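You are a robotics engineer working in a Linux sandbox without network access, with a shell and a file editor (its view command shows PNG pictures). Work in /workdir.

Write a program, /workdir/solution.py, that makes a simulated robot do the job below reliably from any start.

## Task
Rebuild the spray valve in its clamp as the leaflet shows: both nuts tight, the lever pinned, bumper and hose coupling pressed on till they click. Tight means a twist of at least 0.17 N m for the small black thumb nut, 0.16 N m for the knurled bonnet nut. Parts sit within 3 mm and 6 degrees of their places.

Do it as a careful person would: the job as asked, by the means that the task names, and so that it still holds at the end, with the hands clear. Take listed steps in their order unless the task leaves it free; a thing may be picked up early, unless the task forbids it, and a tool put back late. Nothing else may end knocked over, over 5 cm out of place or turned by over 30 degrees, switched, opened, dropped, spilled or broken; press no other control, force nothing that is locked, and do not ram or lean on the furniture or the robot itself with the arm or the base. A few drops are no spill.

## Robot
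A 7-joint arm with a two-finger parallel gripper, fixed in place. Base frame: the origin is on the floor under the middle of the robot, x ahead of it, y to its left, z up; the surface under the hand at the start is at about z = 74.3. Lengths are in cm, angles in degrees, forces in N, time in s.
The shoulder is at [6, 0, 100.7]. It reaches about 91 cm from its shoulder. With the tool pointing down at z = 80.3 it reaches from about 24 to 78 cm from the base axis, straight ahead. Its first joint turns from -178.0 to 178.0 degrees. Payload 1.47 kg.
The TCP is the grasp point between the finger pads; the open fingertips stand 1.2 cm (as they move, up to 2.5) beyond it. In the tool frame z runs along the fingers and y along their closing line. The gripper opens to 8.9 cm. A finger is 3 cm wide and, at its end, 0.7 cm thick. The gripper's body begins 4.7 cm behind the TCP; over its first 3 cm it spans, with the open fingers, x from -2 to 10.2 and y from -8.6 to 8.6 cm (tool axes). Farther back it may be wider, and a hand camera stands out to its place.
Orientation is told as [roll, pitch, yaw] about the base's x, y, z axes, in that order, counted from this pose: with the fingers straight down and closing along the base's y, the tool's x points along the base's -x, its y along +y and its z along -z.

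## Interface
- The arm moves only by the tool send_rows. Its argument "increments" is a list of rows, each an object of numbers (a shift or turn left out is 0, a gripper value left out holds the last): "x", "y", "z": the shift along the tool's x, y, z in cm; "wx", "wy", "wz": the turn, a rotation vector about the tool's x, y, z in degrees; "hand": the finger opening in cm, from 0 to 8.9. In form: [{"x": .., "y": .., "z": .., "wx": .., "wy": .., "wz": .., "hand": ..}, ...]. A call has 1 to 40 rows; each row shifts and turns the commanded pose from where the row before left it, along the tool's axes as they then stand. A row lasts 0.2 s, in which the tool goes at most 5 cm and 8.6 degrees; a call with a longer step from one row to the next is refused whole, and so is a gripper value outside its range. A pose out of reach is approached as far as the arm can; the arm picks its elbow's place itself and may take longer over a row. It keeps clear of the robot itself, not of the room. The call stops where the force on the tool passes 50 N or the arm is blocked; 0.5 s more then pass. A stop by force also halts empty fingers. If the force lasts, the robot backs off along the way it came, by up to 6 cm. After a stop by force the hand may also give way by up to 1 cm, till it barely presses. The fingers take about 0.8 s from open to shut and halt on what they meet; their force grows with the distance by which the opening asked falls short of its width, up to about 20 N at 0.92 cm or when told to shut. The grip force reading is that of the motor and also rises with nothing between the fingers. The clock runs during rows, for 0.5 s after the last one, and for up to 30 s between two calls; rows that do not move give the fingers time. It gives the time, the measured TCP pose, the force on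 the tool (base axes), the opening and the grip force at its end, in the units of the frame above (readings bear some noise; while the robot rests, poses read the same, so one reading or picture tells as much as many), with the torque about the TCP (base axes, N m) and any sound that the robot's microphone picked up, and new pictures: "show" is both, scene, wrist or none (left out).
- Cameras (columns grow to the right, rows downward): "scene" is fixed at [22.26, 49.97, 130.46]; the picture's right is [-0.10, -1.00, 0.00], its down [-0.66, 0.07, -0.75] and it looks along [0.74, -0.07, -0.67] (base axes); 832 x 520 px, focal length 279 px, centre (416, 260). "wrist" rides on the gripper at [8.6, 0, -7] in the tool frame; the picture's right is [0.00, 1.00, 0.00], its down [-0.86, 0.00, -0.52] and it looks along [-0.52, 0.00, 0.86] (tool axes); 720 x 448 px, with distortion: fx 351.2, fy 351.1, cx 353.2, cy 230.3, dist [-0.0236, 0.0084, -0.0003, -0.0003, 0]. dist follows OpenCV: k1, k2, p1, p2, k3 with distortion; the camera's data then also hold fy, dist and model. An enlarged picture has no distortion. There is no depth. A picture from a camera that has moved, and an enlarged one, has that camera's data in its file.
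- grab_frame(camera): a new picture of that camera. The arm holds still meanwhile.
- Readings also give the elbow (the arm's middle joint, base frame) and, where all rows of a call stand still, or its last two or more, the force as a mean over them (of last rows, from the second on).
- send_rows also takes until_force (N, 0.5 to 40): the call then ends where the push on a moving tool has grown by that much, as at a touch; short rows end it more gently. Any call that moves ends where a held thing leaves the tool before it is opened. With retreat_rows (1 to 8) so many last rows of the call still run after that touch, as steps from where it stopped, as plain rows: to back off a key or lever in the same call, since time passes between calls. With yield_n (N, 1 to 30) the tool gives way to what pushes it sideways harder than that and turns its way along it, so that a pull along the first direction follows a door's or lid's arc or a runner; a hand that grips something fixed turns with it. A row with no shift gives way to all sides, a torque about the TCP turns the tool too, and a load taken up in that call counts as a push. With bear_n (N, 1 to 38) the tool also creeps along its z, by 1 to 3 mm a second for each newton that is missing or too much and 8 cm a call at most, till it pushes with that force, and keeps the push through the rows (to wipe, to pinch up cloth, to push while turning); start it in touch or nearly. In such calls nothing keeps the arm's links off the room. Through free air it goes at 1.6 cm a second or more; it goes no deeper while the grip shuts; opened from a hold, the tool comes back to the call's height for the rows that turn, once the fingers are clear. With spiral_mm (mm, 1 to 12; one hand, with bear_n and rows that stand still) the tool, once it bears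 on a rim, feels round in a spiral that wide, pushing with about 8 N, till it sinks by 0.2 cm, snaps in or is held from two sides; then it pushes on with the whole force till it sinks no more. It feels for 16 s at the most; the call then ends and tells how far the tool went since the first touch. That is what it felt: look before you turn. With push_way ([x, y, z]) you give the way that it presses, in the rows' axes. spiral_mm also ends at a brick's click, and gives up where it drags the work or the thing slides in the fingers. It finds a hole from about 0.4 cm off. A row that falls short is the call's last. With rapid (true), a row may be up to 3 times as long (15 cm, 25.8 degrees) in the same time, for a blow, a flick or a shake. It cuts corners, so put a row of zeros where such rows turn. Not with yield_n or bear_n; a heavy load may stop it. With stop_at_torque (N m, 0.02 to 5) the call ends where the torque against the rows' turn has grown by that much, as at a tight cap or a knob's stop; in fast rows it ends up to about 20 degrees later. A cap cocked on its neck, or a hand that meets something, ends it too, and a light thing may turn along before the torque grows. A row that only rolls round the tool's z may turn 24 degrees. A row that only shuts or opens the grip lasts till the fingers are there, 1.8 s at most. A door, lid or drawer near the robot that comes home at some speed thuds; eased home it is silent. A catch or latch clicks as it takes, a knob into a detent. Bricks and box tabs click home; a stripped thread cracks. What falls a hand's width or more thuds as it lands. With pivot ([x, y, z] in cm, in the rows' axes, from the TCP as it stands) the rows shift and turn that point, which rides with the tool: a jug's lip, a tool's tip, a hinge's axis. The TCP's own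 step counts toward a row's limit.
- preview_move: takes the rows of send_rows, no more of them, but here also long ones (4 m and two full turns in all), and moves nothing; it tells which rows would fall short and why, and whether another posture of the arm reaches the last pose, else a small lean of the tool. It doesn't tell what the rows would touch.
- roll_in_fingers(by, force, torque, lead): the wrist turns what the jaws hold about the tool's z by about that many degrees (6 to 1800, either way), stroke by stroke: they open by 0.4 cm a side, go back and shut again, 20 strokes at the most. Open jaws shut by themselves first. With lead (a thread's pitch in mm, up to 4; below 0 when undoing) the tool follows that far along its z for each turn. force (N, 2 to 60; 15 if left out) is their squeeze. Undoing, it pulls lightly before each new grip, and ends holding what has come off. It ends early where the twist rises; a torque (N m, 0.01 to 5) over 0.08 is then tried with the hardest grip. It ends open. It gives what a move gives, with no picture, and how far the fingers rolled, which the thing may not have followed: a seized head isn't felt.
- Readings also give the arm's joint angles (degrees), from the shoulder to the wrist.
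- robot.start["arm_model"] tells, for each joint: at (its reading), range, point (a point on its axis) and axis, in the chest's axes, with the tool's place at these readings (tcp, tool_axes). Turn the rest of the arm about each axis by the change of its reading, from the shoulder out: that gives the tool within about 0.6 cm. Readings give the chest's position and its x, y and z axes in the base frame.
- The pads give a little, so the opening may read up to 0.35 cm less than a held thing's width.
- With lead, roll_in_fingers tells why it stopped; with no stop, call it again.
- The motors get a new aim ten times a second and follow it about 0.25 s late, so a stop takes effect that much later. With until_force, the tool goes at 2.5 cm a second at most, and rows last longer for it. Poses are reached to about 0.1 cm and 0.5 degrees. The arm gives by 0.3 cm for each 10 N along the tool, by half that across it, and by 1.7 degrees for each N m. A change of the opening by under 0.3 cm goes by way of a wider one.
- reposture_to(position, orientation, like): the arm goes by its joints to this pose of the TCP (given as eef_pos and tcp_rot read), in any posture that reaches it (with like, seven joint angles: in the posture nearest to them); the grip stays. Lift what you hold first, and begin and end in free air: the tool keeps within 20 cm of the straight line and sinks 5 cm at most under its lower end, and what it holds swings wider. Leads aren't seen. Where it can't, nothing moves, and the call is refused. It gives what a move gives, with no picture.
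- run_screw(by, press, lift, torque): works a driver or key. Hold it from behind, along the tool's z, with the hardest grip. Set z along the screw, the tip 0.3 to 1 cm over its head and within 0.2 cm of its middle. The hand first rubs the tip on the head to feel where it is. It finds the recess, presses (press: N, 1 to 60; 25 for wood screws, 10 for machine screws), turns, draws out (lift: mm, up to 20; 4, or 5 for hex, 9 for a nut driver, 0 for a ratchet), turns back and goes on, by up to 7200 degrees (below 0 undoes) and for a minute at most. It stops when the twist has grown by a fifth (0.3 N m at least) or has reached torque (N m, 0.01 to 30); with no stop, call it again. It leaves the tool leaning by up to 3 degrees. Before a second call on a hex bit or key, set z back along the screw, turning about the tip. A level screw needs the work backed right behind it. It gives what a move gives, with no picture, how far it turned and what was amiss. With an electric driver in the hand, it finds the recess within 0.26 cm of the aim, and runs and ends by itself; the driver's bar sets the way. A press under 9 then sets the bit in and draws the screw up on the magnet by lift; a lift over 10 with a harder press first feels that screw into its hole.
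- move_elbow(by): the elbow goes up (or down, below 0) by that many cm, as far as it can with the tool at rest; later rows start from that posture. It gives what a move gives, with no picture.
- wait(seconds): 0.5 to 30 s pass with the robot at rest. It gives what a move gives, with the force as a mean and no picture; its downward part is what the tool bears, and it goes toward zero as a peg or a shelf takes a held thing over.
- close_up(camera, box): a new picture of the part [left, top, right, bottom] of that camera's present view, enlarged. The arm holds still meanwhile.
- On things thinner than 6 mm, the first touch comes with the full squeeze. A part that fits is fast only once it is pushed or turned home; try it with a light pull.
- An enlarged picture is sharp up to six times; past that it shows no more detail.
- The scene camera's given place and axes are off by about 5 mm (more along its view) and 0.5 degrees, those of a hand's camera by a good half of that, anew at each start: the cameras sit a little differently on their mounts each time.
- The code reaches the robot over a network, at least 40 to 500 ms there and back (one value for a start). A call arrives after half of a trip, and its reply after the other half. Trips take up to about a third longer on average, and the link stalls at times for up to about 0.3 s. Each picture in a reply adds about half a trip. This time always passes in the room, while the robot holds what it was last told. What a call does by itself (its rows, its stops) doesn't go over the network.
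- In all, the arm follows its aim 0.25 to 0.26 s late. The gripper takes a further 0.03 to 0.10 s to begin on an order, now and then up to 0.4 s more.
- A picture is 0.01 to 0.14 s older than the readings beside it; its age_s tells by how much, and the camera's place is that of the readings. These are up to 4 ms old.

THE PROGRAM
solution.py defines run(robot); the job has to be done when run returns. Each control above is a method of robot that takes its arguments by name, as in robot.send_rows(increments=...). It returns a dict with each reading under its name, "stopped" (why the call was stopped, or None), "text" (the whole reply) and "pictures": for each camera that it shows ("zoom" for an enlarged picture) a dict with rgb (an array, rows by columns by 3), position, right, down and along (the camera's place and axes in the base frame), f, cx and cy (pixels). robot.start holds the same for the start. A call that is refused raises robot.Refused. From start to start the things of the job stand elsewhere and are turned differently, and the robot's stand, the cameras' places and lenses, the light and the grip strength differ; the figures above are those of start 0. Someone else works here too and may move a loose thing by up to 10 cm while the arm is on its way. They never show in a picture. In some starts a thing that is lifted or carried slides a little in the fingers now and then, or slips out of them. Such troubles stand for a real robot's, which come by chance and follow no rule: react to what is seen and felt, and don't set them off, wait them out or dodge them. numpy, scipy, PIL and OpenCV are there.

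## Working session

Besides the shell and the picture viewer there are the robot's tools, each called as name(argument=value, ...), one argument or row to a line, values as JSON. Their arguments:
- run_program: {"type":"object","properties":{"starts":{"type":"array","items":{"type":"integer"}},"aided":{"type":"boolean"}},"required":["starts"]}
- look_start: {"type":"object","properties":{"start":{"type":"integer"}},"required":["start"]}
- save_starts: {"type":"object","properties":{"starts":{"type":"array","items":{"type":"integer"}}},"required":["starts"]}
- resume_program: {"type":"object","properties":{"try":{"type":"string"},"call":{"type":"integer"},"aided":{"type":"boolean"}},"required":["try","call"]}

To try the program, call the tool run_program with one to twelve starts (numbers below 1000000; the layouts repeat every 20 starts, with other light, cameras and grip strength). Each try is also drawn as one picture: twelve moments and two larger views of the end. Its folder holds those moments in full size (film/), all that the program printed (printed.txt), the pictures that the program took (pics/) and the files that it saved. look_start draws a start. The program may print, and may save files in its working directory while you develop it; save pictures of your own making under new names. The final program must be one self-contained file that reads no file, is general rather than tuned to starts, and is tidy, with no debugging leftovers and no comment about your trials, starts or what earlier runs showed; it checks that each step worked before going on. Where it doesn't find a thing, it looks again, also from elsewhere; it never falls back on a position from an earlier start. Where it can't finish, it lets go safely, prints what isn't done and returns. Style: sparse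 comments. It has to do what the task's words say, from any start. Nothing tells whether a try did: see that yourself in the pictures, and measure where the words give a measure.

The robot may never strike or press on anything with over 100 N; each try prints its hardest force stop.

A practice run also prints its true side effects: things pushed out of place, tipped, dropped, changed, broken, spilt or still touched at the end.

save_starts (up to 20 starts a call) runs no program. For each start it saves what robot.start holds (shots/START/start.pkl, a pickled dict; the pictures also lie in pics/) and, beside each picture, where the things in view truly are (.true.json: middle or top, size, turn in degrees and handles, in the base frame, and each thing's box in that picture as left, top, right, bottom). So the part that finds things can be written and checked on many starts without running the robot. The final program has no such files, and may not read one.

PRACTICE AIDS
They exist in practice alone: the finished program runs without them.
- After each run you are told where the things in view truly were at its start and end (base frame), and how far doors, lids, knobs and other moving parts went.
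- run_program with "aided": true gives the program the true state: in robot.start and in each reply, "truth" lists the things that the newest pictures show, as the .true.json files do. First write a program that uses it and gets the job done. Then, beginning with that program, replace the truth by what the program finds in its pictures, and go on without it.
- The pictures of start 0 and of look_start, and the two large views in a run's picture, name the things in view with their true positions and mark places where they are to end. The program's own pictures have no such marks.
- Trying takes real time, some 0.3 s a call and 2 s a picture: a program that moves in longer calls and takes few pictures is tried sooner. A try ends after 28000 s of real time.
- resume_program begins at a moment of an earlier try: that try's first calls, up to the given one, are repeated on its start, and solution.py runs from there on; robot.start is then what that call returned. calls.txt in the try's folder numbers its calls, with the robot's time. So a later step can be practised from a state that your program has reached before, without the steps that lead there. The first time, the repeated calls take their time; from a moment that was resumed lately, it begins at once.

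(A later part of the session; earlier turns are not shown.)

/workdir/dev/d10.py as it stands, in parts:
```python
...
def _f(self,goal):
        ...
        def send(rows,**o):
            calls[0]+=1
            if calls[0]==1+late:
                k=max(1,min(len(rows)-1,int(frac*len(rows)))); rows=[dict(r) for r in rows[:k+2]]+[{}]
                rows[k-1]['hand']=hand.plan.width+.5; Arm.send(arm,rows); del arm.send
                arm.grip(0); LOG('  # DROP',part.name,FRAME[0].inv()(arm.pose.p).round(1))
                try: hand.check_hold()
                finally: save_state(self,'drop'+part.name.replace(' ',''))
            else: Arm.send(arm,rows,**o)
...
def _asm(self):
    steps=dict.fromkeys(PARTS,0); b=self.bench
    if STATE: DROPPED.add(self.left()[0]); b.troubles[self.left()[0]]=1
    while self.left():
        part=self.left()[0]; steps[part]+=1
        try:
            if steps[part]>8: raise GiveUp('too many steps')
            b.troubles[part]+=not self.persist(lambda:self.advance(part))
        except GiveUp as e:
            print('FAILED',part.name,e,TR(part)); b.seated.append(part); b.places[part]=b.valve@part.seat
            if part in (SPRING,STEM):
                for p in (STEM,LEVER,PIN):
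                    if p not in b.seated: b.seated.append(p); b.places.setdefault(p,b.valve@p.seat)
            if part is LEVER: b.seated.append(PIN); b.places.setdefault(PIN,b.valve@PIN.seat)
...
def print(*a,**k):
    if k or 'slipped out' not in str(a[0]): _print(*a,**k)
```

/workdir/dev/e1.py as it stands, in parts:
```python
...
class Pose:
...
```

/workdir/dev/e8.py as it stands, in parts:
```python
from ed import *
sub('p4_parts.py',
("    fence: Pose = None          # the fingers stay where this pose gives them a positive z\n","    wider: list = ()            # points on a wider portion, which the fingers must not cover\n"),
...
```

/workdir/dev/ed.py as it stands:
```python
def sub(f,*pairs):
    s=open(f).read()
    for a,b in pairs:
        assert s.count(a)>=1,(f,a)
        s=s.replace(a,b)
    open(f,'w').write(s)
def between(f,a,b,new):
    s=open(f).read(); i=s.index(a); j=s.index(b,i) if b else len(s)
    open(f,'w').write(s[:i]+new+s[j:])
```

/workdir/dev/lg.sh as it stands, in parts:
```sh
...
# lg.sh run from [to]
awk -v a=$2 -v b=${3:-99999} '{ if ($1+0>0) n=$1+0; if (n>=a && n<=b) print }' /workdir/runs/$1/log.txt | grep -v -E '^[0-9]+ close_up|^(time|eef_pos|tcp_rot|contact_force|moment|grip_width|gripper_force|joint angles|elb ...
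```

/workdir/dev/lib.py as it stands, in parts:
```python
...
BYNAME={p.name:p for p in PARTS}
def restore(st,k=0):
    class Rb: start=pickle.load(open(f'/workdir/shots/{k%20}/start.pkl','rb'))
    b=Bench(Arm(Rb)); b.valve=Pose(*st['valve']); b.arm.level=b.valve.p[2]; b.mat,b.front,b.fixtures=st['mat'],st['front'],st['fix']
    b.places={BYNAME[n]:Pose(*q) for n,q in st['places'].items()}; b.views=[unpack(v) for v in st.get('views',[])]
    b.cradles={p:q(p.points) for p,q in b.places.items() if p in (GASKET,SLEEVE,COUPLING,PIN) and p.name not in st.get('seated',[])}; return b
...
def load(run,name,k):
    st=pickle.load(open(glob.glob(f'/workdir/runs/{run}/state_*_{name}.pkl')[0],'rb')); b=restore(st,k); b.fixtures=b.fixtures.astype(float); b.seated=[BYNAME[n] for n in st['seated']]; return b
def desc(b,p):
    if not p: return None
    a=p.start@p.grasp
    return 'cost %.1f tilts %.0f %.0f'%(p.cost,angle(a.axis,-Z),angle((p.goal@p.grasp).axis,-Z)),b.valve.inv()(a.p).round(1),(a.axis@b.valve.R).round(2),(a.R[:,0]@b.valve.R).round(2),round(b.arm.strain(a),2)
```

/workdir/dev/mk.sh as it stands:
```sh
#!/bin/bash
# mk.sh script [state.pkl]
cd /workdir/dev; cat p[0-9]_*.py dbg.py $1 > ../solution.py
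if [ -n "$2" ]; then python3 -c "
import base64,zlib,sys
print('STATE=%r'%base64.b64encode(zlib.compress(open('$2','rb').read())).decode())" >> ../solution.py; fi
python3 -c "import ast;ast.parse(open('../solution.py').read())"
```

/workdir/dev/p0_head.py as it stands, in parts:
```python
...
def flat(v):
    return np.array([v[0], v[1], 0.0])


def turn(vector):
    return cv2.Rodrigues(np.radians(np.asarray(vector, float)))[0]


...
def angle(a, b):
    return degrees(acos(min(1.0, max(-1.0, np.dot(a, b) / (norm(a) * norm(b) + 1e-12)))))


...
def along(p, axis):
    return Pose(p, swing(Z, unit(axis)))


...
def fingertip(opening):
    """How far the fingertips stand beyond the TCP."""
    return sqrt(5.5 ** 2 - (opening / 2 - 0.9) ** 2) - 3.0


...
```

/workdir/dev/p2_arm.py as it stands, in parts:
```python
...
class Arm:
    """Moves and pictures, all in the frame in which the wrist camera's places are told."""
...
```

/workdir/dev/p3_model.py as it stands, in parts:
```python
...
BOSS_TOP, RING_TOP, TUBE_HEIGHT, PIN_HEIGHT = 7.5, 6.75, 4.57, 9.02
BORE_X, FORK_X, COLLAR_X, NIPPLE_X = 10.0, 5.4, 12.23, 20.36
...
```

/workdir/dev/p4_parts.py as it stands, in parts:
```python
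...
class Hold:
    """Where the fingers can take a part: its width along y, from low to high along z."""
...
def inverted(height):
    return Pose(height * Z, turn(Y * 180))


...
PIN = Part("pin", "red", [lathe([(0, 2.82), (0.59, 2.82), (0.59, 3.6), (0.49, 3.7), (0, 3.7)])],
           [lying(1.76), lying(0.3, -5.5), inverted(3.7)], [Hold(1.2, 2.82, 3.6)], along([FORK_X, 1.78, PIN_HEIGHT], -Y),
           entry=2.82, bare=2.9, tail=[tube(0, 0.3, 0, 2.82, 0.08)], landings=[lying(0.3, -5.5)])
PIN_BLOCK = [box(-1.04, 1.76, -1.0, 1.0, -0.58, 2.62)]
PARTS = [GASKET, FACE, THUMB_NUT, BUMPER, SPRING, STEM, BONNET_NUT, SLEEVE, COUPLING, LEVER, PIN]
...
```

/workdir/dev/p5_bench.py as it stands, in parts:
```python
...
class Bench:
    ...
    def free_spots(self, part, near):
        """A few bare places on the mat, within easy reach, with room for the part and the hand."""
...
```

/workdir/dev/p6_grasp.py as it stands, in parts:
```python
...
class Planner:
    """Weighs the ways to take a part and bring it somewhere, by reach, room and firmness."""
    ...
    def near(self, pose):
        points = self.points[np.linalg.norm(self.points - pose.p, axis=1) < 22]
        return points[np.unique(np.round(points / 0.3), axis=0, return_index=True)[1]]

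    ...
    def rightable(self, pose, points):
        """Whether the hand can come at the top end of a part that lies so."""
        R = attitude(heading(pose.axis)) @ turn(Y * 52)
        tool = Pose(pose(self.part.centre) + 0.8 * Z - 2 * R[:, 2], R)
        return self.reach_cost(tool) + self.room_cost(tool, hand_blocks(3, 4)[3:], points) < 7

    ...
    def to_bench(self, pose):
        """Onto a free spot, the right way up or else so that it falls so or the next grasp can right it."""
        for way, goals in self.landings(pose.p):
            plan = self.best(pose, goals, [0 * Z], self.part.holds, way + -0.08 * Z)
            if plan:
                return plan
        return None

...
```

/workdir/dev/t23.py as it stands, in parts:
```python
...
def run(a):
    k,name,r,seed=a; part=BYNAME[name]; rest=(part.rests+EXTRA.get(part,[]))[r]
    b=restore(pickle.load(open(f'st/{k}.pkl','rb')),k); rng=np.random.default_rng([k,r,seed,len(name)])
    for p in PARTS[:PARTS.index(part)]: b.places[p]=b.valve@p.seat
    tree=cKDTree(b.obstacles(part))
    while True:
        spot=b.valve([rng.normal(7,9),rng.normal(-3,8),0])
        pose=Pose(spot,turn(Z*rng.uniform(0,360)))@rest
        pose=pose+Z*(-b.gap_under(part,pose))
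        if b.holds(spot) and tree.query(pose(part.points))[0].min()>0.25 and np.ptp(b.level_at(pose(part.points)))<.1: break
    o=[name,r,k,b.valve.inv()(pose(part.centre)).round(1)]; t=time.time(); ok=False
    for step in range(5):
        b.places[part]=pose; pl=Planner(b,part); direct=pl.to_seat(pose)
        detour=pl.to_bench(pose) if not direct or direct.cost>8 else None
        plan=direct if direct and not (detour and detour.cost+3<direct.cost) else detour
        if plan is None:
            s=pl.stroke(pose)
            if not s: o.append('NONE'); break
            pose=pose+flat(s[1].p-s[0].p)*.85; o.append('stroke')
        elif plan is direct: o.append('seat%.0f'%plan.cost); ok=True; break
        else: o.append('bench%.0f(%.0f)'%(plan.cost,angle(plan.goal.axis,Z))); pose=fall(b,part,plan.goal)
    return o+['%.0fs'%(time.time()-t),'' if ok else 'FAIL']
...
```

```bash
cd /workdir/dev; cat > e9.py <<'E'
from ed import *
sub('p4_parts.py',
("""inverted(3.7)], [Hold(1.2, 2.82, 3.6)], along([FORK_X, 1.78, PIN_HEIGHT], -Y),
           entry=2.82,""","""inverted(3.7)],
           [Hold(1.2, 2.82, 3.6), Hold(0.6, 0.2, 2.7, wider=[(x, 0, 2.82) for x in (-0.6, 0, 0.6)], cost=2)],
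           along([FORK_X, 1.78, PIN_HEIGHT], -Y), entry=2.82,"""))
E
python3 e9.py
cat > t24.py <<'E'
from lib import *
from multiprocessing import Pool
def run(a):
    k,name,yaw=a; part=BYNAME[name]; b=restore(pickle.load(open(f'st/{k}.pkl','rb')),k)
    for p in PARTS[:PARTS.index(part)]: b.places[p]=b.valve@p.seat
    spot=b.free_spots(part,b.valve([9,-9,0]))[0]
    pose=Pose(spot,turn(Z*yaw))@part.rests[1]; pose=pose+flat(spot-pose(part.points.mean(0))); b.places[part]=pose
    pl=Planner(b,part); r=pl.rightable(pose,pl.near(pose)); e=pl.to_bench(pose)
    return name,k,yaw,r,e and ('%.0f'%e.cost,'%.0f'%angle(e.goal.axis,Z),'tilts %.0f %.0f'%(angle((e.start@e.grasp).axis,-Z),angle((e.goal@e.grasp).axis,-Z)),e.width,(e.grasp.p+fingertip(e.width)*e.grasp.axis).round(2))
for o in Pool(2).imap(run,[(k,sys.argv[1],y) for k in (13,9) for y in range(0,360,30)]): print(*o)
E
OPENBLAS_NUM_THREADS=1 python3 t24.py stem
```

```text
stem 13 0 False ('5', '99', 'tilts 1 1', 1.2, array([0.43, 0.  , 0.55]))
stem 13 30 False ('2', '99', 'tilts 9 9', 1.2, array([0.36, 0.  , 0.16]))
stem 13 60 True ('10', '0', 'tilts 59 40', 0.58, array([-0.77,  0.  ,  1.15]))
stem 13 90 True ('13', '0', 'tilts 59 40', 0.58, array([-0.77,  0.  ,  1.15]))
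stem 13 120 True ('11', '0', 'tilts 59 40', 0.58, array([-0.77,  0.  ,  1.15]))
stem 13 150 False ('2', '99', 'tilts 6 6', 1.2, array([0.35, 0.  , 0.57]))
stem 13 180 True ('10', '0', 'tilts 59 40', 0.58, array([-0.77,  0.  ,  1.15]))
stem 13 210 True ('10', '0', 'tilts 59 40', 0.58, array([-0.77,  0.  ,  1.15]))
stem 13 240 True ('10', '0', 'tilts 59 40', 0.58, array([-0.77,  0.  ,  1.15]))
stem 13 270 True ('12', '0', 'tilts 59 40', 0.58, array([-0.77,  0.  ,  1.15]))
stem 13 300 False ('6', '99', 'tilts 6 6', 1.2, array([0.35, 0.  , 0.57]))
stem 13 330 False ('2', '99', 'tilts 4 4', 1.2, array([-0.4 ,  0.  ,  0.51]))
stem 9 0 False ('8', '99', 'tilts 6 6', 1.2, array([0.35, 0.  , 0.57]))
stem 9 30 False ('1', '99', 'tilts 1 1', 1.2, array([-0.43,  0.  ,  0.55]))
stem 9 60 False ('3', '99', 'tilts 1 1', 1.2, array([0.43, 0.  , 0.55]))
stem 9 90 False ('1', '99', 'tilts 1 1', 1.2, array([0.43, 0.  , 0.55]))
stem 9 120 False ('13', '0', 'tilts 39 60', 0.58, array([0.45, 0.  , 1.55]))
stem 9 150 True ('10', '0', 'tilts 59 40', 0.58, array([-0.77,  0.  ,  1.15]))
stem 9 180 True ('10', '0', 'tilts 59 40', 0.58, array([-0.77,  0.  ,  1.15]))
stem 9 210 True ('10', '0', 'tilts 59 40', 0.58, array([-0.77,  0.  ,  1.15]))
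stem 9 240 True ('10', '0', 'tilts 59 40', 0.58, array([-0.77,  0.  ,  1.15]))
stem 9 270 True ('10', '0', 'tilts 59 40', 0.58, array([-0.77,  0.  ,  1.15]))
stem 9 300 False ('1', '99', 'tilts 1 1', 1.2, array([0.43, 0.  , 0.55]))
stem 9 330 False ('2', '99', 'tilts 1 1', 1.2, array([0.43, 0.  , 0.55]))
```

```bash
cd /workdir/dev; ./mk.sh d10.py
```

```text
(no output)
```

run_program(
  starts=[0],
  aided=true,
)

```text
start 0: the simulator could not run this start; take another
```

```bash
cd /workdir/dev; cat > dr.sh <<'E'
#!/bin/bash
# dr.sh run : short story of a run
grep -E '# (DROP|plan|TROUBLE|==)' /workdir/runs/$1/log.txt | sed -e 's/  */ /g' -e 's/\[ /[/g' -e 's/ grasp .*way/ way/' -e 's/ way \[-\?0\. -\?0\. -\?0\.\]//' -e 's/ # //' | cut -c1-${W:-130}
E
chmod +x dr.sh; ./dr.sh $(ls ../runs | tail -1)
```

```text
== gasket
plan gasket cost 2.5 at [-6.06 -6.06 0. ] ax [-0. -0. 1.] tilts 0 0
DROP gasket [-3.4 -3.5 15.5]
TROUBLE the gasket slipped out
plan gasket cost 2.5 at [-4.24 -4.02 0. ] ax [-0. -0. 1.] tilts 0 0
== spray face
plan spray face cost 0.9 at [-0.63 7.23 0. ] ax [0. -0. 1.] tilts 0 0
DROP spray face [-0.3 4.9 15.9]
TROUBLE the spray face slipped out
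plan spray face cost 0.9 at [-0.45 7.33 0. ] ax [0. 0. 1.] tilts 0 0
== thumb nut
plan thumb nut cost 2.2 at [16.61 -18.45 0. ] ax [-0. -0. 1.] tilts 10 10
DROP thumb nut [5.3 -5.2 16.4]
TROUBLE the thumb nut slipped out
plan thumb nut cost 1.6 at [9.03 -8.45 0. ] ax [0. 0. 1.] tilts 5 5
== bumper
plan bumper cost 1.0 at [-12.88 8.08 0. ] ax [0. 0. 1.] tilts 0 0
DROP bumper [0.1 -0. 15.7]
TROUBLE the bumper slipped out
plan bumper cost 2.6 at [-0.02 -0.05 6.21] ax [0.01 0.01 1. ] tilts 1 0 way [0. 0. 2.88]
== spring
plan spring cost 1.8 at [23.95 11.09 0. ] ax [0. 0. 1.] tilts 0 0
DROP spring [18.3 6.8 15.5]
TROUBLE the spring slipped out
plan spring cost 1.8 at [19.5 7.26 0. ] ax [-0. -0. 1.] tilts 0 0
== stem
plan stem cost 3.1 at [13.41 -23.27 -0.3 ] ax [-0. 0. 1.] tilts 10 10
DROP stem [9.8 -0.6 15.7]
TROUBLE the stem slipped out
plan stem cost 7.0 at [9.67 0.42 6.81] ax [0.56 -0.81 0.15] tilts 47 35 way [0. 0. 1.11]
== bonnet nut
plan bonnet nut cost 5.7 at [0.33 -4.53 0. ] ax [0. -0. 1.] tilts 40 40
DROP bonnet nut [-3. -12.4 17.7]
TROUBLE the bonnet nut slipped out
plan bonnet nut cost 2.0 at [-3.2 -11.64 0. ] ax [-0. 0. 1.] tilts 5 5
== sleeve
plan sleeve cost 0.6 at [26.1 -8.58 1.34] ax [1. 0. 0.] tilts 0 0
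DROP sleeve [27.9 -5.7 15.5]
TROUBLE the sleeve slipped out
```

```bash
cd /workdir/dev; R=$(ls ../runs | tail -1); echo $R; ls ../runs/$R | head -40; tail -12 ../runs/$R/log.txt | cut -c1-250; cat ../runs/$R/printed.txt | tail -5; df -h /workdir | tail -1; du -sh ../runs; free -g
```

```text
035_start0
log.txt
notes.pkl
pics
printed.txt
solution.py
state_100_sprayface.pkl
state_112_dropsprayface.pkl
state_146_thumbnut.pkl
state_158_dropthumbnut.pkl
state_207_bumper.pkl
state_220_dropbumper.pkl
state_249_spring.pkl
state_264_dropspring.pkl
state_292_stem.pkl
state_306_dropstem.pkl
state_353_bonnetnut.pkl
state_365_dropbonnetnut.pkl
state_411_sleeve.pkl
state_423_dropsleeve.pkl
state_56_gasket.pkl
state_69_dropgasket.pkl
422 1080.3 send {9} [27.88 -5.71 15.55] -179.7 [0.1 0. ] F [-0.7 -0.4 -0.2] Mz 0.03 w 3.19 0.0 [24, 17, -8, 108, 3, 56, 58]  {'heard': 'thud'}
423 1082.1 send {2} [27.89 -5.72 15.54] -179.7 [0.1 0. ] F [-0.1 -0.3 -0.2] Mz 0.01 w 0.0 16.0 [24, 17, -8, 108, 3, 56, 58]  {'mean force': [-0.12, 0.08, 0.12]}
  # DROP sleeve [27.9 -5.7 15.5]
  # TROUBLE the sleeve slipped out
424 1083.6 send {2} [27.89 -5.72 15.54] -179.7 [0.1 0. ] F [0.  0.  0.4] Mz -0.03 w 1.02 0.1 [24, 17, -8, 108, 3, 56, 58]  {'mean force': [-0.03, 0.29, -0.08]}
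425 1084.9 send {2} [27.94 -5.78 18.58] -179.7 [0.2 0. ] F [-0.6  0.2 -0.4] Mz 0.02 w 1.02 0.0 [24, 15, -8, 105, 3, 60, 59]  
426 1086.9 repo {position: [60.01, 30.36, 92.59], like: [29.25, 14.7, 0.0, 105.1, 0.0, 70.0, 49.25], orientation: [0.0, 0.0, 160.0]} [18.4   7.07 18.3 ] -154.8 [-0.2  0. ] F [ 0.2  0.5 -0.7] Mz 0.05 w 1.02 0.1 [30, 32, 0, 80, 0, 68, 49]  
427 1089.5 send {4} [18.45  7.08 18.31] -155.0 [-0.2  0. ] F [-1.   0.1  0.4] Mz -0.02 w 8.89 0.1 [30, 32, 0, 80, 0, 68, 49]  {'mean force': [0.02, 0.01, -0.18]}
428 close_up
429 1092.0 repo {position: [49.07, 19.92, 92.5], like: [24.95, 31.6, 0.0, 80.3, 0.0, 70.0, 85.92], orientation: [-1.61, 0.62, 119.02]} [18.05 -8.09 18.16] 163.9 [ 1.3 -1.2] F [-0.3  0.  -0.4] Mz 0.01 w 8.89 0.1 [27, 2, -2, 122, -1, 54, 87]  
430 close_up
  # at_seat sleeve 0.03/49 0.01/49 0.01/49 0.00/49 0.00/49 None None true [ 3.19 -8.05  4.7 ] 90
/dev/vda        252G  5.2G   77G   7% /
3.7G	../runs
               total        used        free      shared  buff/cache   available
Mem:               3           0           3           0           0           3
Swap:              0           0           0
```

```bash
cd /workdir/dev; python3 - <<'E'
from ed import *
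sub('d10.py',("rows[k-1]['hand']=hand.plan.width+.5; Arm.send(arm,rows); del arm.send",
"""n=int(rng.integers(0,7)) if k>4 or late else 0; a=rng.random()*6.28; t=dict(wx=7*np.cos(a),wy=7*np.sin(a))
                rows=rows[:k]+[t]*n+[dict(t,hand=hand.plan.width+.5)]+[{}]*3+[{q:-v for q,v in t.items()}]*(n+1)
                for r in (rows[:k+n+4],rows[k+n+4:]): Arm.send(arm,r)
                del arm.send"""),("steps[part]>8","steps[part]>6"))
E
./mk.sh d10.py
```

```text
(no output)
```

run_program(
  starts=[8,12],
  aided=true,
)

```text
start 8: the program ran to its end; ended at 2206 s after 1099 calls; force stops 1, the hardest at 50 N; side effects: none; picture: runs/036_start8/film.png
truly, at the start (base frame, cm): face gasket middle [40.5, 39.9, 74.5], turned -18.0 degrees; spray face middle [66.1, 43.4, 74.7], turned -65.0 degrees; valve spring middle [28.1, 43.1, 74.9], turned -67.0 degrees; valve stem middle [56.9, 50.7, 75.7], turned 107.0 degrees; grip sleeve middle [67.4, 22.2, 75.6], turned 45.0 degrees; squeeze lever middle [55.4, 33.8, 74.9], turned -126.0 degrees; pivot pin middle [58.1, 24.8, 76.1], turned -45.0 degrees; small black thumb nut middle [49.1, 35.6, 74.9], turned 158.0 degrees; rubber bumper middle [43.0, 50.1, 75.5], turned 32.0 degrees; knurled bonnet nut middle [56.0, 16.3, 74.9], turned 58.0 degrees; hose coupling middle [62.9, 16.3, 75.5], turned -135.0 degrees
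truly, at the end (base frame, cm): 
Trouble: the arm did not get there (stopped in row 6: the force on the tool passed its limit at 50 N (the readings are from after the stop); the commanded pose is now the measured one).
Trouble: the bonnet nut did not go in.
Trouble: the fingers met something near the lever.
Trouble: the fingers met something near the lever.
The valve is rebuilt.

start 12: the program ran to its end; ended at 1826 s after 773 calls; force stops 0; side effects: none; picture: runs/036_start12/film.png
truly, at the start (base frame, cm): face gasket middle [43.7, 42.5, 74.5], turned -35.0 degrees; spray face middle [49.9, 22.2, 74.7], turned -137.0 degrees; valve spring middle [52.9, 15.1, 74.9], turned -103.0 degrees; valve stem middle [50.2, 45.8, 75.7], turned 133.0 degrees; grip sleeve middle [67.4, 22.2, 75.6], turned 45.0 degrees; squeeze lever middle [66.3, 38.2, 74.9], turned 61.0 degrees; pivot pin middle [58.1, 24.8, 76.1], turned -45.0 degrees; small black thumb nut middle [26.4, 41.1, 74.6], turned 1.0 degrees; rubber bumper middle [54.6, 61.5, 75.5], turned 25.0 degrees; knurled bonnet nut middle [34.3, 32.7, 74.7], turned 166.0 degrees; hose coupling middle [62.9, 16.3, 75.5], turned -135.0 degrees
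truly, at the end (base frame, cm): 
Trouble: the arm did not get there (None).
Trouble: the fingers have no way to the spring.
Trouble: the fingers have no way to the spring.
Trouble: the fingers have no way to the spring.
Trouble: the fingers have no way to the spring.
Trouble: the fingers have no way to the spring.
FAILED spring too many steps ([24.12, -23.97, 0.75], {'tilt': 0})
The valve is rebuilt.
```

```bash
cd /workdir/dev; for r in $(ls ../runs | tail -2); do echo "#### $r"; ./dr.sh $r | grep -v -E 'slipped out|^==' ; done
```

```text
#### 036_start12
plan gasket cost 1.6 at [-1.66 -10.95 0. ] ax [-0. 0. 1.] tilts 0 0
DROP gasket [0.2 -0. 15.5]
plan gasket cost 3.6 at [0.99 -0.09 7.23] ax [0.32 -0.03 0.95] tilts 19 0 way [0. 0. 1.55]
plan spray face cost 2.2 at [16.97 -20.92 -0.05] ax [-0. -0.1 1. ] tilts 5 10
DROP spray face [0.5 0. 16.6]
TROUBLE the arm did not get there (None)
plan spray face cost 1.1 at [11.12 -15.94 0. ] ax [0. 0. 1.] tilts 0 0
plan thumb nut cost 1.5 at [-12.95 -24.13 -0.3 ] ax [0. 0. 1.] tilts 5 5
DROP thumb nut [-3.8 -6.7 16.3]
plan thumb nut cost 0.8 at [-6.07 -5.59 0. ] ax [0. -0. 1.] tilts 0 0
plan bumper cost 4.4 at [-7.42 10.23 0. ] ax [-0. -0. 1.] tilts 25 25
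DROP bumper [-0.5 -0.3 17.7]
plan bumper cost 1.4 at [-0.85 -7.91 0. ] ax [-0. 0. 1.] tilts 0 0
plan spring cost 2.3 at [24.22 -23.94 -0.3 ] ax [-0. 0. 1.] tilts 0 0
DROP spring [10.2 0. 15.4]
TROUBLE the fingers have no way to the spring
TROUBLE the fingers have no way to the spring
TROUBLE the fingers have no way to the spring
TROUBLE the fingers have no way to the spring
TROUBLE the fingers have no way to the spring
plan bonnet nut cost 1.8 at [-1.4 -24.53 -0.3 ] ax [0. 0. 1.] tilts 5 5
DROP bonnet nut [5.1 -10. 15.7]
plan bonnet nut cost 0.8 at [7.26 -11.21 1.4 ] ax [0.22 0.97 0. ] tilts 10 0
plan bonnet nut cost 6.2 at [8.73 -11.05 1.4 ] ax [-1. -0.09 0. ] tilts 30 60
plan sleeve cost 1.0 at [32.86 -8.61 1.34] ax [-1. 0. -0.] tilts 0 10
DROP sleeve [27.6 -5.9 15.7]
plan coupling cost 1.6 at [28.88 -16.07 1.18] ax [1. 0.02 -0. ] tilts 0 10
DROP coupling [24.4 -4.8 15.9]
plan coupling cost 12.1 at [22.88 -1.89 1.18] ax [-0.15 0.99 0. ] tilts 15 15
plan coupling cost 1.6 at [12.39 -12.79 1.18] ax [-0.96 0.27 0. ] tilts 0 10
#### 036_start8
plan stem cost 10.3 at [1.92 4.12 0. ] ax [-0. 0. 1.] tilts 5 5
plan gasket cost 1.7 at [-2.05 -15.02 0.01] ax [-0. 0. 1.] tilts 0 0
DROP gasket [-0.1 -1.4 15.6]
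plan gasket cost 1.6 at [0.63 -9.81 0.11] ax [0. -0. 1.] tilts 0 0 way [0.09 1. 0.4 ]
plan spray face cost 2.9 at [13.56 5.52 0. ] ax [-0. 0. 1.] tilts 15 15
DROP spray face [7.7 1.3 16.4]
plan spray face cost 10.4 at [7.92 3.38 1.15] ax [0.08 0.53 0.84] tilts 4 35
TROUBLE the arm did not get there (stopped in row 6: the force on the tool passed its limit at 50 N (the readings are from after t
plan spray face cost 15.3 at [7.94 3.36 1.15] ax [0.08 0.53 0.84] tilts 4 35
plan thumb nut cost 0.8 at [7.04 -11.97 0. ] ax [0. 0. 1.] tilts 0 0
DROP thumb nut [1.3 -2.1 16.2]
plan thumb nut cost 0.8 at [8.45 -12.12 0. ] ax [-0. -0. 1.] tilts 0 0
plan bumper cost 1.0 at [-7.55 -6.06 0. ] ax [0. 0. 1.] tilts 0 0
DROP bumper [0.1 -0.1 15.8]
plan bumper cost 4.8 at [-0.59 11.28 0. ] ax [-0. -0. 1.] tilts 25 25
plan spring cost 2.4 at [-13.09 -21.6 -0.3 ] ax [0. -0. 1.] tilts 0 0
DROP spring [8.6 -1.3 15.6]
plan stem cost 1.7 at [0.97 -9.03 0. ] ax [-0. 0. 1.] tilts 0 0
DROP stem [4.5 -5.5 15.5]
plan stem cost 2.3 at [6.53 -6.26 0. ] ax [-0. 0. 1.] tilts 5 5
plan bonnet nut cost 1.1 at [25.61 -20.74 0. ] ax [0. -0. 1.] tilts 0 0
DROP bonnet nut [13.1 -4. 15.7]
plan bonnet nut cost 2.6 at [16.13 -7.07 0. ] ax [-0. 0. 1.] tilts 0 0
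TROUBLE the bonnet nut did not go in
plan bonnet nut cost 5.8 at [5.19 -10.09 1.4 ] ax [0. -0. -1.] tilts 60 30
plan bonnet nut cost 6.2 at [4.19 -10.15 1.4 ] ax [1. 0.08 0. ] tilts 30 60
plan sleeve cost 1.0 at [32.92 -8.51 1.34] ax [-1. 0. 0.] tilts 0 10
DROP sleeve [25.7 -3.2 15.8]
plan sleeve cost 1.0 at [20.96 -3.67 1.34] ax [0.56 -0.83 0. ] tilts 0 10
plan coupling cost 1.6 at [28.94 -15.98 1.18] ax [1. 0.01 0. ] tilts 0 10
DROP coupling [30.4 -16. 15.4]
plan coupling cost 1.6 at [24.98 -14.64 1.18] ax [0.83 -0.56 -0. ] tilts 0 10
plan lever cost 4.8 at [12.53 -6.87 0.71] ax [-0.06 -0.01 1. ] tilts 11 10
DROP lever [9.3 -1.4 16.9]
plan stroke lever [10.67 -3.69 3.6 ] by [-3.3 -5.72 0. ] axis [-0.35 0.35 -0.87]
plan lever cost 8.2 at [6.78 -10.51 0.72] ax [0.03 0.98 0.21] tilts 46 49
TROUBLE the fingers met something near the lever
plan lever cost 13.2 at [6.76 -10.52 0.74] ax [0.03 0.98 0.21] tilts 46 49
TROUBLE the fingers met something near the lever
plan stroke lever [8.9 -8.66 2.55] by [-3.3 -5.72 0. ] axis [0. 0. -1.]
plan lever cost 0.9 at [6.6 -12. 0.62] ax [0. 0.01 1. ] tilts 1 0
plan pin cost 1.4 at [21.05 -11.49 1.76] ax [-0. -1. -0.] tilts 0 0 way [-0. -3.3 -0. ]
DROP pin [15.4 -14.4 15.5]
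plan pin cost 2.3 at [16.96 -13. 0.3 ] ax [0.27 0.96 0.1 ] tilts 12 6
plan pin cost 1.7 at [12.11 -12.71 0.3 ] ax [-0.99 -0.09 0.1 ] tilts 6 0
```

```bash
cd /workdir/dev; grep '#' ../runs/036_start12/log.txt | sed -n '/DROP spring/,/== bonnet/p' | cut -c1-170 | head -14; echo; grep -n -A26 'plan spray face cost 10.4' ../runs/036_start8/log.txt | sed -e 's/  */ /g' -e 's/\[ /[/g' | sed -e "s/ {position.*} \[/ [/" -e "s/{'mean force'[^}]*}//" | cut -c1-220 | head -16
```

```text
  # DROP spring [10.2  0.  15.4]
  # TROUBLE the spring slipped out
  # at_seat spring  None None true [ 14.12 -23.97  -4.1 ] 0
  # inspect spring guess [10.2  0.   1.6] s0.00 None None true [ 24.12 -23.97   0.61] 0
  # inspect spring guess [ 37.7 -26.6   0.2] s0.00 None None true [ 24.12 -23.97   0.61] 0
  # inspect spring guess [20.6  0.3  0.6] s0.63 [20.57  0.02  0.6 ] tilt 90 true [ 24.12 -23.97   0.61] 0
  # TROUBLE the fingers have no way to the spring
  # at_seat spring  None None true [ 14.12 -23.97  -4.1 ] 0
  # inspect spring guess [20.6  0.   0.6] s0.62 [20.56  0.01  0.6 ] tilt 90 true [ 24.12 -23.97   0.61] 0
  # inspect spring guess [20.6  0.   0.6] s0.67 [20.54 -0.01  0.6 ] tilt 90 true [ 24.12 -23.97   0.61] 0
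  # TROUBLE the fingers have no way to the spring
  # at_seat spring  None None true [ 14.12 -23.97  -4.1 ] 0
  # inspect spring guess [20.5 -0.   0.6] s0.63 [20.55  0.03  0.6 ] tilt 90 true [ 24.12 -23.97   0.61] 0
  # inspect spring guess [20.6  0.   0.6] s0.69 [20.52 -0.05  0.6 ] tilt 90 true [ 24.12 -23.97   0.61] 0

191: # plan spray face cost 10.4 at [7.92 3.38 1.15] ax [0.08 0.53 0.84] tilts 4 35 grasp [0.26 0. 2.77] way [0. 0. 0.]
192-164 301.2 repo [8.77 2.01 18.08] -92.5 [2.7 3.5] F [-0.5 0.2 0.5] Mz -0.01 w 8.88 0.1 [36, 52, 3, 47, 1, 79, -4] 
193-165 303.4 send {8} [8.6 3.18 11.73] -92.6 [2.4 3.7] F [0.5 0.1 1.5] Mz 0.02 w 5.6 0.1 [37, 58, 4, 47, 1, 73, -4] stopped in row 6: the force on the tool passed its limit at 50 N (the readings are from after the stop)
194- # TROUBLE the arm did not get there (stopped in row 6: the force on the tool passed its limit at 50 N (the readings are from after the stop); the commanded pose is now the measured one)
195-166 304.8 send {2} [8.59 3.19 11.73] -92.6 [2.4 3.8] F [0.3 0.6 0. ] Mz 0.02 w 6.58 0.1 [37, 58, 4, 47, 1, 73, -4] 
196-167 306.1 send {2} [8.71 3.04 14.51] -92.6 [2.5 3.8] F [0.4 -0.6 0. ] Mz 0.0 w 6.58 0.1 [37, 57, 4, 44, 1, 77, -4] {'stops so far': '1, the hardest at 50 N'}
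197-168 307.7 send {3} [8.85 1.92 18.16] -92.6 [2.4 3.8] F [-0.6 -0.5 0.8] Mz 0.0 w 6.58 0.1 [36, 53, 4, 46, 1, 79, -4] {'stops so far': '1, the hardest at 50 N'}
198-169 309.2 repo [-2.07 -4.01 18.25] -75.0 [0.2 0.1] F [-0.1 -0.4 -0.4] Mz 0.03 w 6.58 0.0 [31, 38, 26, 74, -16, 71, -3] {'stops so far': '1, the hardest at 50 N'}
199-170 311.2 send {4} [-2.08 -3.99 18.28] -75.1 [0.1 0.2] F [0.4 0.7 -0.3] Mz -0.03 w 8.89 0.1 [31, 38, 26, 74, -16, 72, -3] 
200-171 close_up
201-172 313.4 repo [5.73 -2.89 18.32] -135.0 [0.1 0.1] F [0.4 0.3 -0.3] Mz 0.01 w 8.89 0.0 [42, 38, -1, 70, 1, 72, 41] {'stops so far': '1, the hardest at 50 N'}
202-173 close_up
203- # at_seat spray face 0.00/0 0.00/0 0.00/0 0.00/0 0.00/0 None None true [8.07 3.67 -6.48] 33
204-174 315.5 repo [0.27 1.84 18.25] -111.9 [5.3 -7.8] F [-0. 0.3 0. ] Mz 0.01 w 8.89 0.0 [53, 46, -8, 58, -2, 71, 26] {'stops so far': '1, the hardest at 50 N'}
205-175 317.1 send {4} [0.5 1.88 17.24] -111.9 [5.4 -7.7] F [0.6 0. -0.4] Mz 0.0 w 8.89 0.1 [53, 46, -8, 60, -2, 69, 26] 
206-176 close_up
```

```bash
cd /workdir/dev; cat t12.py t20.py view.py | head -70; grep '#' ../runs/036_start8/log.txt | sed -n '/DROP bonnet/,/== sleeve/p' | grep -v short | cut -c1-170;  grep '#' ../runs/036_start8/log.txt | sed -n '/DROP lever/,/== pin/p' | grep -v short | cut -c1-170
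```

```text
from lib import *
ims=[]
for a in sys.argv[1:]:
    run,tag,name,i=a.split(':'); ns=[n for n in notes(run) if n['tag'].startswith(tag) and n['part'].startswith(name)]; n=ns[int(i)]
    print(a,n['n'],'q%.2f'%n['q'])
    for v in n['views']: ims.append(overlay(unpack(v),BYNAME[n['part']],Pose(*n['fit'])))
mont(ims,4,.6)
# t20 run:n ... : show the search on stored close views
from lib import *
import time
ims=[]
for a in sys.argv[1:]:
    r,k=a.split(':'); n=[n for n in notes(r) if n['tag'] in('laid_flat','inspect') and n['n']==int(k)][0]; part=BYNAME[n['part']]
    f=[x for x in sorted(glob.glob(f'/workdir/runs/{r}/state_*.pkl'),key=lambda s:int(s.split('state_')[1].split('_')[0])) if int(x.split('state_')[1].split('_')[0])<=n['n']]
    b=load(r,f[-1].split('_')[-1][:-4],int(r.split('start')[1])); b.places.pop(part,None)
    views=[unpack(v) for v in n['views']]; t=n['truth'].get(NAMES[part]); res=b.search(views,part)
    print(a,'true',t and (b.valve.inv()(t['centre']).round(2),t['tilt']))
    for s,f in res[:4]: print('   s%.2f q%.2f L%.0f'%(s,f.quality,f.length),b.valve.inv()(tcentre(part,f.pose)).round(2),(f.pose.axis@b.valve.R).round(2))
    fit=b.laid_flat(views,res[0][1]); print('   flat q%.2f'%fit.quality,b.valve.inv()(tcentre(part,fit.pose)).round(2),(fit.pose.axis@b.valve.R).round(2))
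    for v in views: ims.append(overlay(v,fit.guise,fit.pose))
mont(ims,4,.55)
import numpy as np, cv2
from PIL import Image
def mont(ims,cols,scale=1,out='/workdir/pics/m.png',rot=False,labels=None):
    h,w=ims[0].shape[:2]; w,h=int(w*scale),int(h*scale)
    M=np.zeros((h*((len(ims)+cols-1)//cols),w*cols,3),np.uint8)
    for k,i in enumerate(ims):
        if i.ndim==2: i=np.dstack([i]*3)
        i=cv2.resize(np.ascontiguousarray(i).astype(np.uint8),(w,h),interpolation=cv2.INTER_AREA if scale<1 else cv2.INTER_CUBIC)
        if rot: i=np.ascontiguousarray(i[::-1,::-1])
        cv2.putText(i,str(k if labels is None else labels[k]),(3,14),0,0.5,(255,255,0),1)
        M[k//cols*h:k//cols*h+h,k%cols*w:k%cols*w+w]=i
    Image.fromarray(M).save(out)
  # DROP bonnet nut [13.1 -4.  15.7]
  # TROUBLE the bonnet nut slipped out
  # at_seat bonnet nut 0.04/27 0.04/27 0.07/27 0.05/26 0.03/25 None None true [ 15.69 -20.72  -6.1 ] 9
  # inspect bonnet nut guess [13.1 -4.   0.7] s0.72 [16.09 -7.07  0.7 ] tilt 0 true [ 25.69 -20.72   0.6 ] 9
  # inspect bonnet nut guess [16.1 -7.1  0.7] s0.60 [16.13 -7.07  0.7 ] tilt 0 true [ 25.69 -20.72   0.6 ] 9
  # plan bonnet nut cost 2.6 at [16.13 -7.07  0.  ] ax [-0.  0.  1.] tilts 0 0 grasp [-0.96  0.    2.78] way [0. 0. 0.]
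  # pick bonnet nut q0.68 L13.6 [ 0.14 -0.05 -0.04] [0. 0. 0.] true-fit [-16.31   4.06  -0.06] {'tilt': 9}
  # measure bonnet nut q0.64 L8.5 [ 0.08 -0.01 -0.  ] [0. 0. 0.] true-fit [-23.98  10.06 -13.06] {'tilt': 9}
  # measure bonnet nut q0.83 L8.6 [ 0.18 -0.01 -0.1 ] [-0.   0.1  0. ] true-fit [-24.08  10.06 -12.96] {'tilt': 9}
  # TROUBLE the bonnet nut did not go in
  # at_seat bonnet nut 0.06/27 0.08/27 0.11/27 0.04/26 0.02/25 None None true [ 15.69 -20.72  -6.1 ] 9
  # inspect bonnet nut guess [  5.  -10.    0.7] s0.65 [  5.19 -10.09   0.7 ] tilt 180 true [ 25.69 -20.72   0.6 ] 9
  # plan bonnet nut cost 5.8 at [  5.19 -10.09   1.4 ] ax [ 0. -0. -1.] tilts 60 30 grasp [-1.43  0.   -1.05] way [0. 0. 0.]
  # pick bonnet nut q0.65 L13.6 [ 0.01 -0.04  0.06] [0. 0. 0.] true-fit [-4.56 22.67  0.04] {'tilt': 9}
  # inspect bonnet nut guess [  5.  -10.    1.4] s0.60 [  4.91 -10.1    1.4 ] tilt 90 true [ 25.69 -20.72   0.6 ] 9
  # inspect bonnet nut guess [  4.9 -10.1   1.4] s0.58 [  4.89 -10.11   1.4 ] tilt 90 true [ 25.69 -20.72   0.6 ] 9
  # inspect bonnet nut guess [  4.9 -10.1   1.5] s0.61 [  4.9  -10.11   1.4 ] tilt 90 true [ 25.69 -20.72   0.6 ] 9
  # inspect bonnet nut guess [  4.9 -10.1   1.4] s0.61 [  4.88 -10.14   1.4 ] tilt 90 true [ 25.69 -20.72   0.6 ] 9
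  # inspect bonnet nut guess [  4.9 -10.1   1.5] s0.62 [  4.89 -10.1    1.4 ] tilt 90 true [ 25.69 -20.72   0.6 ] 9
  # inspect bonnet nut guess [  4.9 -10.1   1.4] s0.55 [  4.88 -10.11   1.4 ] tilt 90 true [ 25.69 -20.72   0.6 ] 9
  # inspect bonnet nut guess [  4.9 -10.1   1.5] s0.56 [  4.87 -10.13   1.4 ] tilt 90 true [ 25.69 -20.72   0.6 ] 9
  # inspect bonnet nut guess [  4.9 -10.1   1.4] s0.58 [  4.89 -10.11   1.4 ] tilt 90 true [ 25.69 -20.72   0.6 ] 9
  # inspect bonnet nut guess [  4.8 -10.2   1.5] s0.61 [  4.9  -10.12   1.4 ] tilt 90 true [ 25.69 -20.72   0.6 ] 9
  # inspect bonnet nut guess [  4.9 -10.1   1.4] s0.55 [  4.89 -10.12   1.4 ] tilt 90 true [ 25.69 -20.72   0.6 ] 9
  # plan bonnet nut cost 6.2 at [  4.19 -10.15   1.4 ] ax [1.   0.08 0.  ] tilts 30 60 grasp [-1.42  0.    2.72] way [0. 0. 0.]
  # pick bonnet nut q0.76 L13.6 [0.05 0.01 0.03] [0. 0. 0.] true-fit [  0.75 -12.3   19.83] {'tilt': 9}
  # measure bonnet nut q0.50 L10.6 [ 0.04 -0.   -0.02] [0. 0. 0.] true-fit [-25.42   5.64 -13.03] {'tilt': 9}
  # measure bonnet nut q0.83 L10.7 [ 0.15 -0.01 -0.03] [-0.   2.7  0. ] true-fit [-25.53   5.65 -13.03] {'tilt': 9}
  # at_seat bonnet nut 0.49/27 0.47/27 0.45/27 0.43/27 0.29/27 [0.01 0.01 0.48] [ 0.2 -0.6 -0. ] true [ 15.69 -20.72  -6.1 ] 9
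  # at_seat bonnet nut 0.48/27 0.46/27 0.45/27 0.31/27 0.32/27 [-0.    0.    0.05] [-0.3 -1.6 -0. ] true [ 15.69 -20.72  -6.1 ] 9
  # == sleeve
  # DROP lever [ 9.3 -1.4 16.9]
  # TROUBLE the lever slipped out
  # at_seat lever 0.04/17 0.21/24 0.14/29 0.14/29 None None true [ 1.68 -8.78 -8.42] 0
  # inspect lever guess [15.1 -2.8  1. ] s0.23 [10.06 -5.14  0.7 ] tilt 78 true [12.88 -8.78  0.6 ] 0
  # inspect lever guess [13.4 -5.5  0.2] s0.43 [10.13 -5.61  0.69] tilt 136 true [12.88 -8.78  0.6 ] 0
  # inspect lever guess [13.5 -5.5  0.4] s0.38 [10.28 -4.83  0.14] tilt 63 true [12.88 -8.78  0.6 ] 0
  # inspect lever guess [13.5 -5.3  0.9] s0.51 [10.19 -5.52  0.73] tilt 78 true [12.88 -8.78  0.6 ] 0
  # inspect lever guess [13.5 -5.3  0.8] s0.65 [10.16 -5.51  0.78] tilt 78 true [12.88 -8.78  0.6 ] 0
  # plan stroke lever [10.67 -3.69  3.6 ] by [-3.3  -5.72  0.  ] axis [-0.35  0.35 -0.87]
  # inspect lever guess [ 10.8 -10.2   0.9] s0.52 [  8.77 -10.54   0.73] tilt 78 true [12.88 -8.78  0.6 ] 0
  # inspect lever guess [ 12.1 -10.2   0.8] s0.54 [  8.79 -10.56   0.71] tilt 78 true [12.88 -8.78  0.6 ] 0
  # inspect lever guess [ 12.  -10.2   0.9] s0.44 [  8.73 -10.54   0.73] tilt 78 true [12.88 -8.78  0.6 ] 0
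  # inspect lever guess [ 12.1 -10.2   0.8] s0.57 [  8.78 -10.57   0.72] tilt 78 true [12.88 -8.78  0.6 ] 0
  # plan lever cost 8.2 at [  6.78 -10.51   0.72] ax [0.03 0.98 0.21] tilts 46 49 grasp [ 0.74 -2.21  0.  ] way [0. 0. 0.]
  # pick lever q0.63 L14.3 [ 0.06 -0.01  0.04] [0. 0. 0.] true-fit [3.99 0.53 1.82] {'tilt': 0}
  # TROUBLE the fingers met something near the lever
  # at_seat lever 0.03/17 0.05/18 0.00/24 0.01/24 None None true [ 1.68 -8.78 -8.42] 0
  # inspect lever guess [ 12.1 -10.3   0.8] s0.57 [  8.8  -10.55   0.73] tilt 78 true [12.88 -8.78  0.6 ] 0
  # inspect lever guess [ 12.1 -10.2   0.8] s0.58 [  8.76 -10.58   0.73] tilt 78 true [12.88 -8.78  0.6 ] 0
  # inspect lever guess [ 12.1 -10.3   0.9] s0.46 [  8.72 -10.54   0.75] tilt 78 true [12.88 -8.78  0.6 ] 0
  # inspect lever guess [ 12.1 -10.2   0.8] s0.49 [  8.76 -10.58   0.75] tilt 78 true [12.88 -8.78  0.6 ] 0
  # inspect lever guess [ 12.1 -10.3   0.9] s0.54 [  8.74 -10.56   0.71] tilt 78 true [12.88 -8.78  0.6 ] 0
  # inspect lever guess [ 12.1 -10.2   0.8] s0.69 [  8.76 -10.58   0.74] tilt 78 true [12.88 -8.78  0.6 ] 0
  # plan lever cost 13.2 at [  6.76 -10.52   0.74] ax [0.03 0.98 0.21] tilts 46 49 grasp [ 0.74 -2.21  0.  ] way [0. 0. 0.]
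  # pick lever q0.70 L14.4 [ 0.04 -0.01  0.03] [0. 0. 0.] true-fit [4.03 0.54 1.82] {'tilt': 0}
  # TROUBLE the fingers met something near the lever
  # at_seat lever 0.03/17 0.04/18 0.00/24 0.00/24 None None true [ 1.68 -8.78 -8.42] 0
  # inspect lever guess [ 12.1 -10.3   0.8] s0.60 [  8.81 -10.53   0.74] tilt 78 true [12.88 -8.78  0.6 ] 0
  # inspect lever guess [ 12.1 -10.2   0.8] s0.57 [  8.75 -10.56   0.74] tilt 78 true [12.88 -8.78  0.6 ] 0
  # inspect lever guess [ 12.1 -10.3   0.9] s0.72 [  8.73 -10.56   0.73] tilt 78 true [12.88 -8.78  0.6 ] 0
  # plan stroke lever [ 8.9  -8.66  2.55] by [-3.3  -5.72  0.  ] axis [ 0.  0. -1.]
  # inspect lever guess [ 11.5 -11.8   0.8] s0.89 [  8.59 -12.18   0.62] tilt 1 true [12.88 -8.78  0.6 ] 0
  # plan lever cost 0.9 at [  6.6  -12.     0.62] ax [0.   0.01 1.  ] tilts 1 0 grasp [0.   0.   2.05] way [0. 0. 0.]
  # pick lever q0.31 L15.0 [ 0.07 -0.01  0.01] [0. 0. 0.] true-fit [3.91 3.78 0.  ] {'tilt': 0}
  # measure lever q0.58 L5.3 [-0.   -0.01 -0.01] [0. 0. 0.] true-fit [  1.49  -8.71 -14.38] {'tilt': 0}
  # measure lever q0.51 L4.9 [-0.01 -0.01 -0.16] [ 0.   2.2 -0. ] true-fit [  1.51  -8.71 -14.35] {'tilt': 0}
  # at_seat lever 0.88/17 0.88/17 0.86/17 0.25/24 [-0.02 -0.11 -0.1 ] [ 0.2  0.7 -0.3] true [ 1.68 -8.78 -8.42] 0
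  # == pin
```

View /workdir/runs/036_start8/film.png

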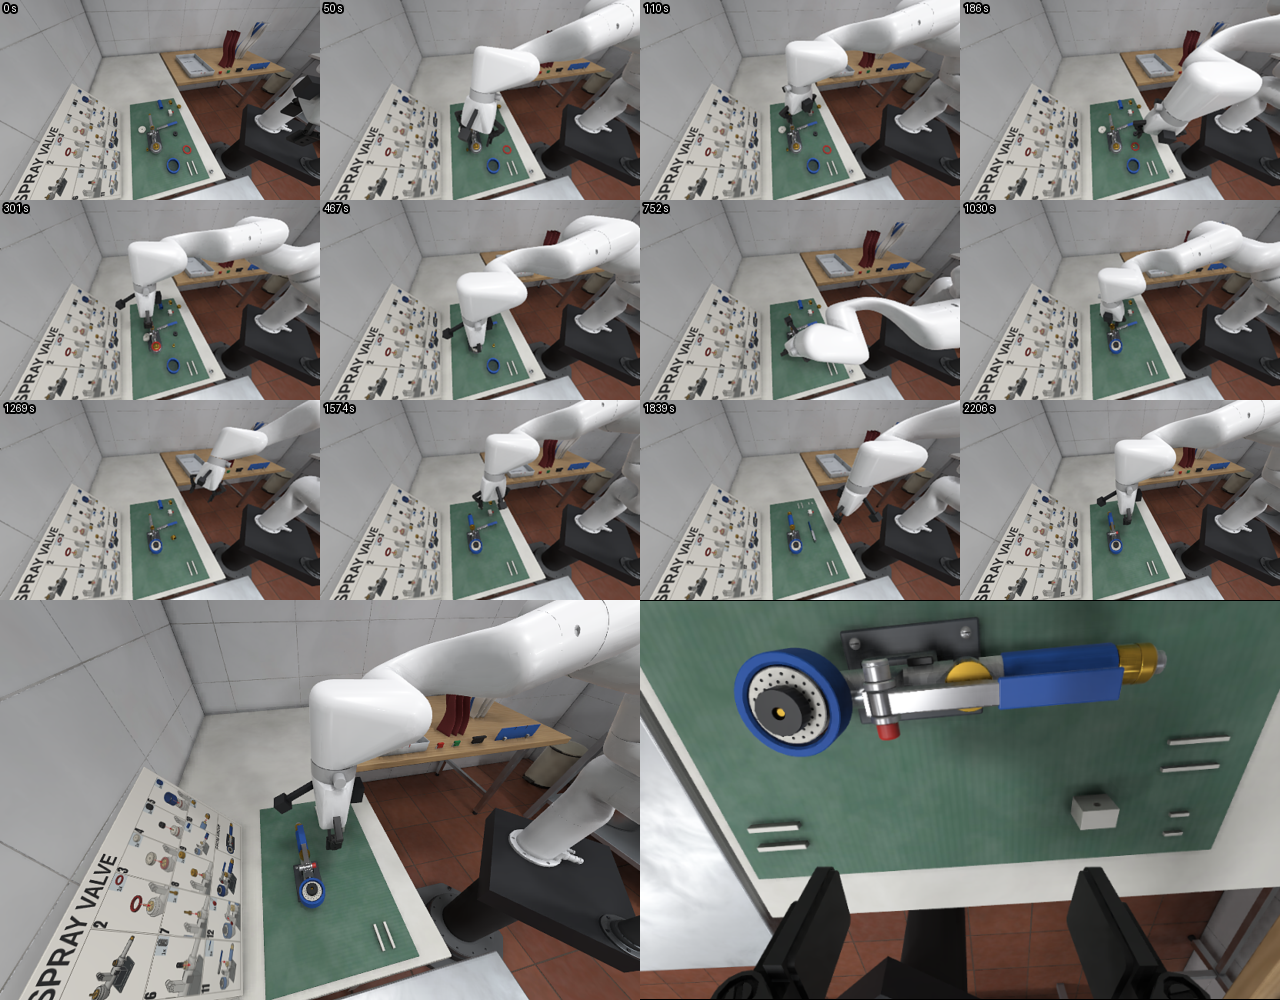

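```bash
cd /workdir/dev; OPENBLAS_NUM_THREADS=1 python3 t12.py 036_start12:inspect:spring:3 036_start8:inspect:spray:1 036_start8:inspect:bonnet:1 036_start8:inspect:bonnet:2 036_start8:inspect:bonnet:3 036_start8:inspect:lever:9; ls -la ../runs/036_start8 | head -12;  ls ../runs/036_start8/pics | wc -l
```

```text
036_start12:inspect:spring:3 342 q0.63
036_start8:inspect:spray:1 159 q0.80
036_start8:inspect:bonnet:1 437 q0.72
036_start8:inspect:bonnet:2 441 q0.60
036_start8:inspect:bonnet:3 534 q0.65
036_start8:inspect:lever:9 896 q0.57
total 81540
drwxr-xr-x  4 agent agent     4096 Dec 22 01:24 .
drwxr-xr-x 93 agent agent     4096 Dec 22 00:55 ..
-rw-r--r--  1 agent agent    25313 Jan  1  1970 calls.txt
drwxr-xr-x  2 agent agent     4096 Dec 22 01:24 film
-rw-r--r--  1 agent agent  1537498 Jan  1  1970 film.png
-rw-r--r--  1 agent agent   209406 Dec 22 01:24 log.txt
-rw-r--r--  1 agent agent 80885526 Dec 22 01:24 notes.pkl
drwxr-xr-x  2 agent agent    20480 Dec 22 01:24 pics
-rw-r--r--  1 agent agent      349 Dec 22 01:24 printed.txt
-rw-r--r--  1 agent agent   106551 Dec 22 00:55 solution.py
-rw-r--r--  1 agent agent    29304 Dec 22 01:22 state_1026_pin.pkl
558
```

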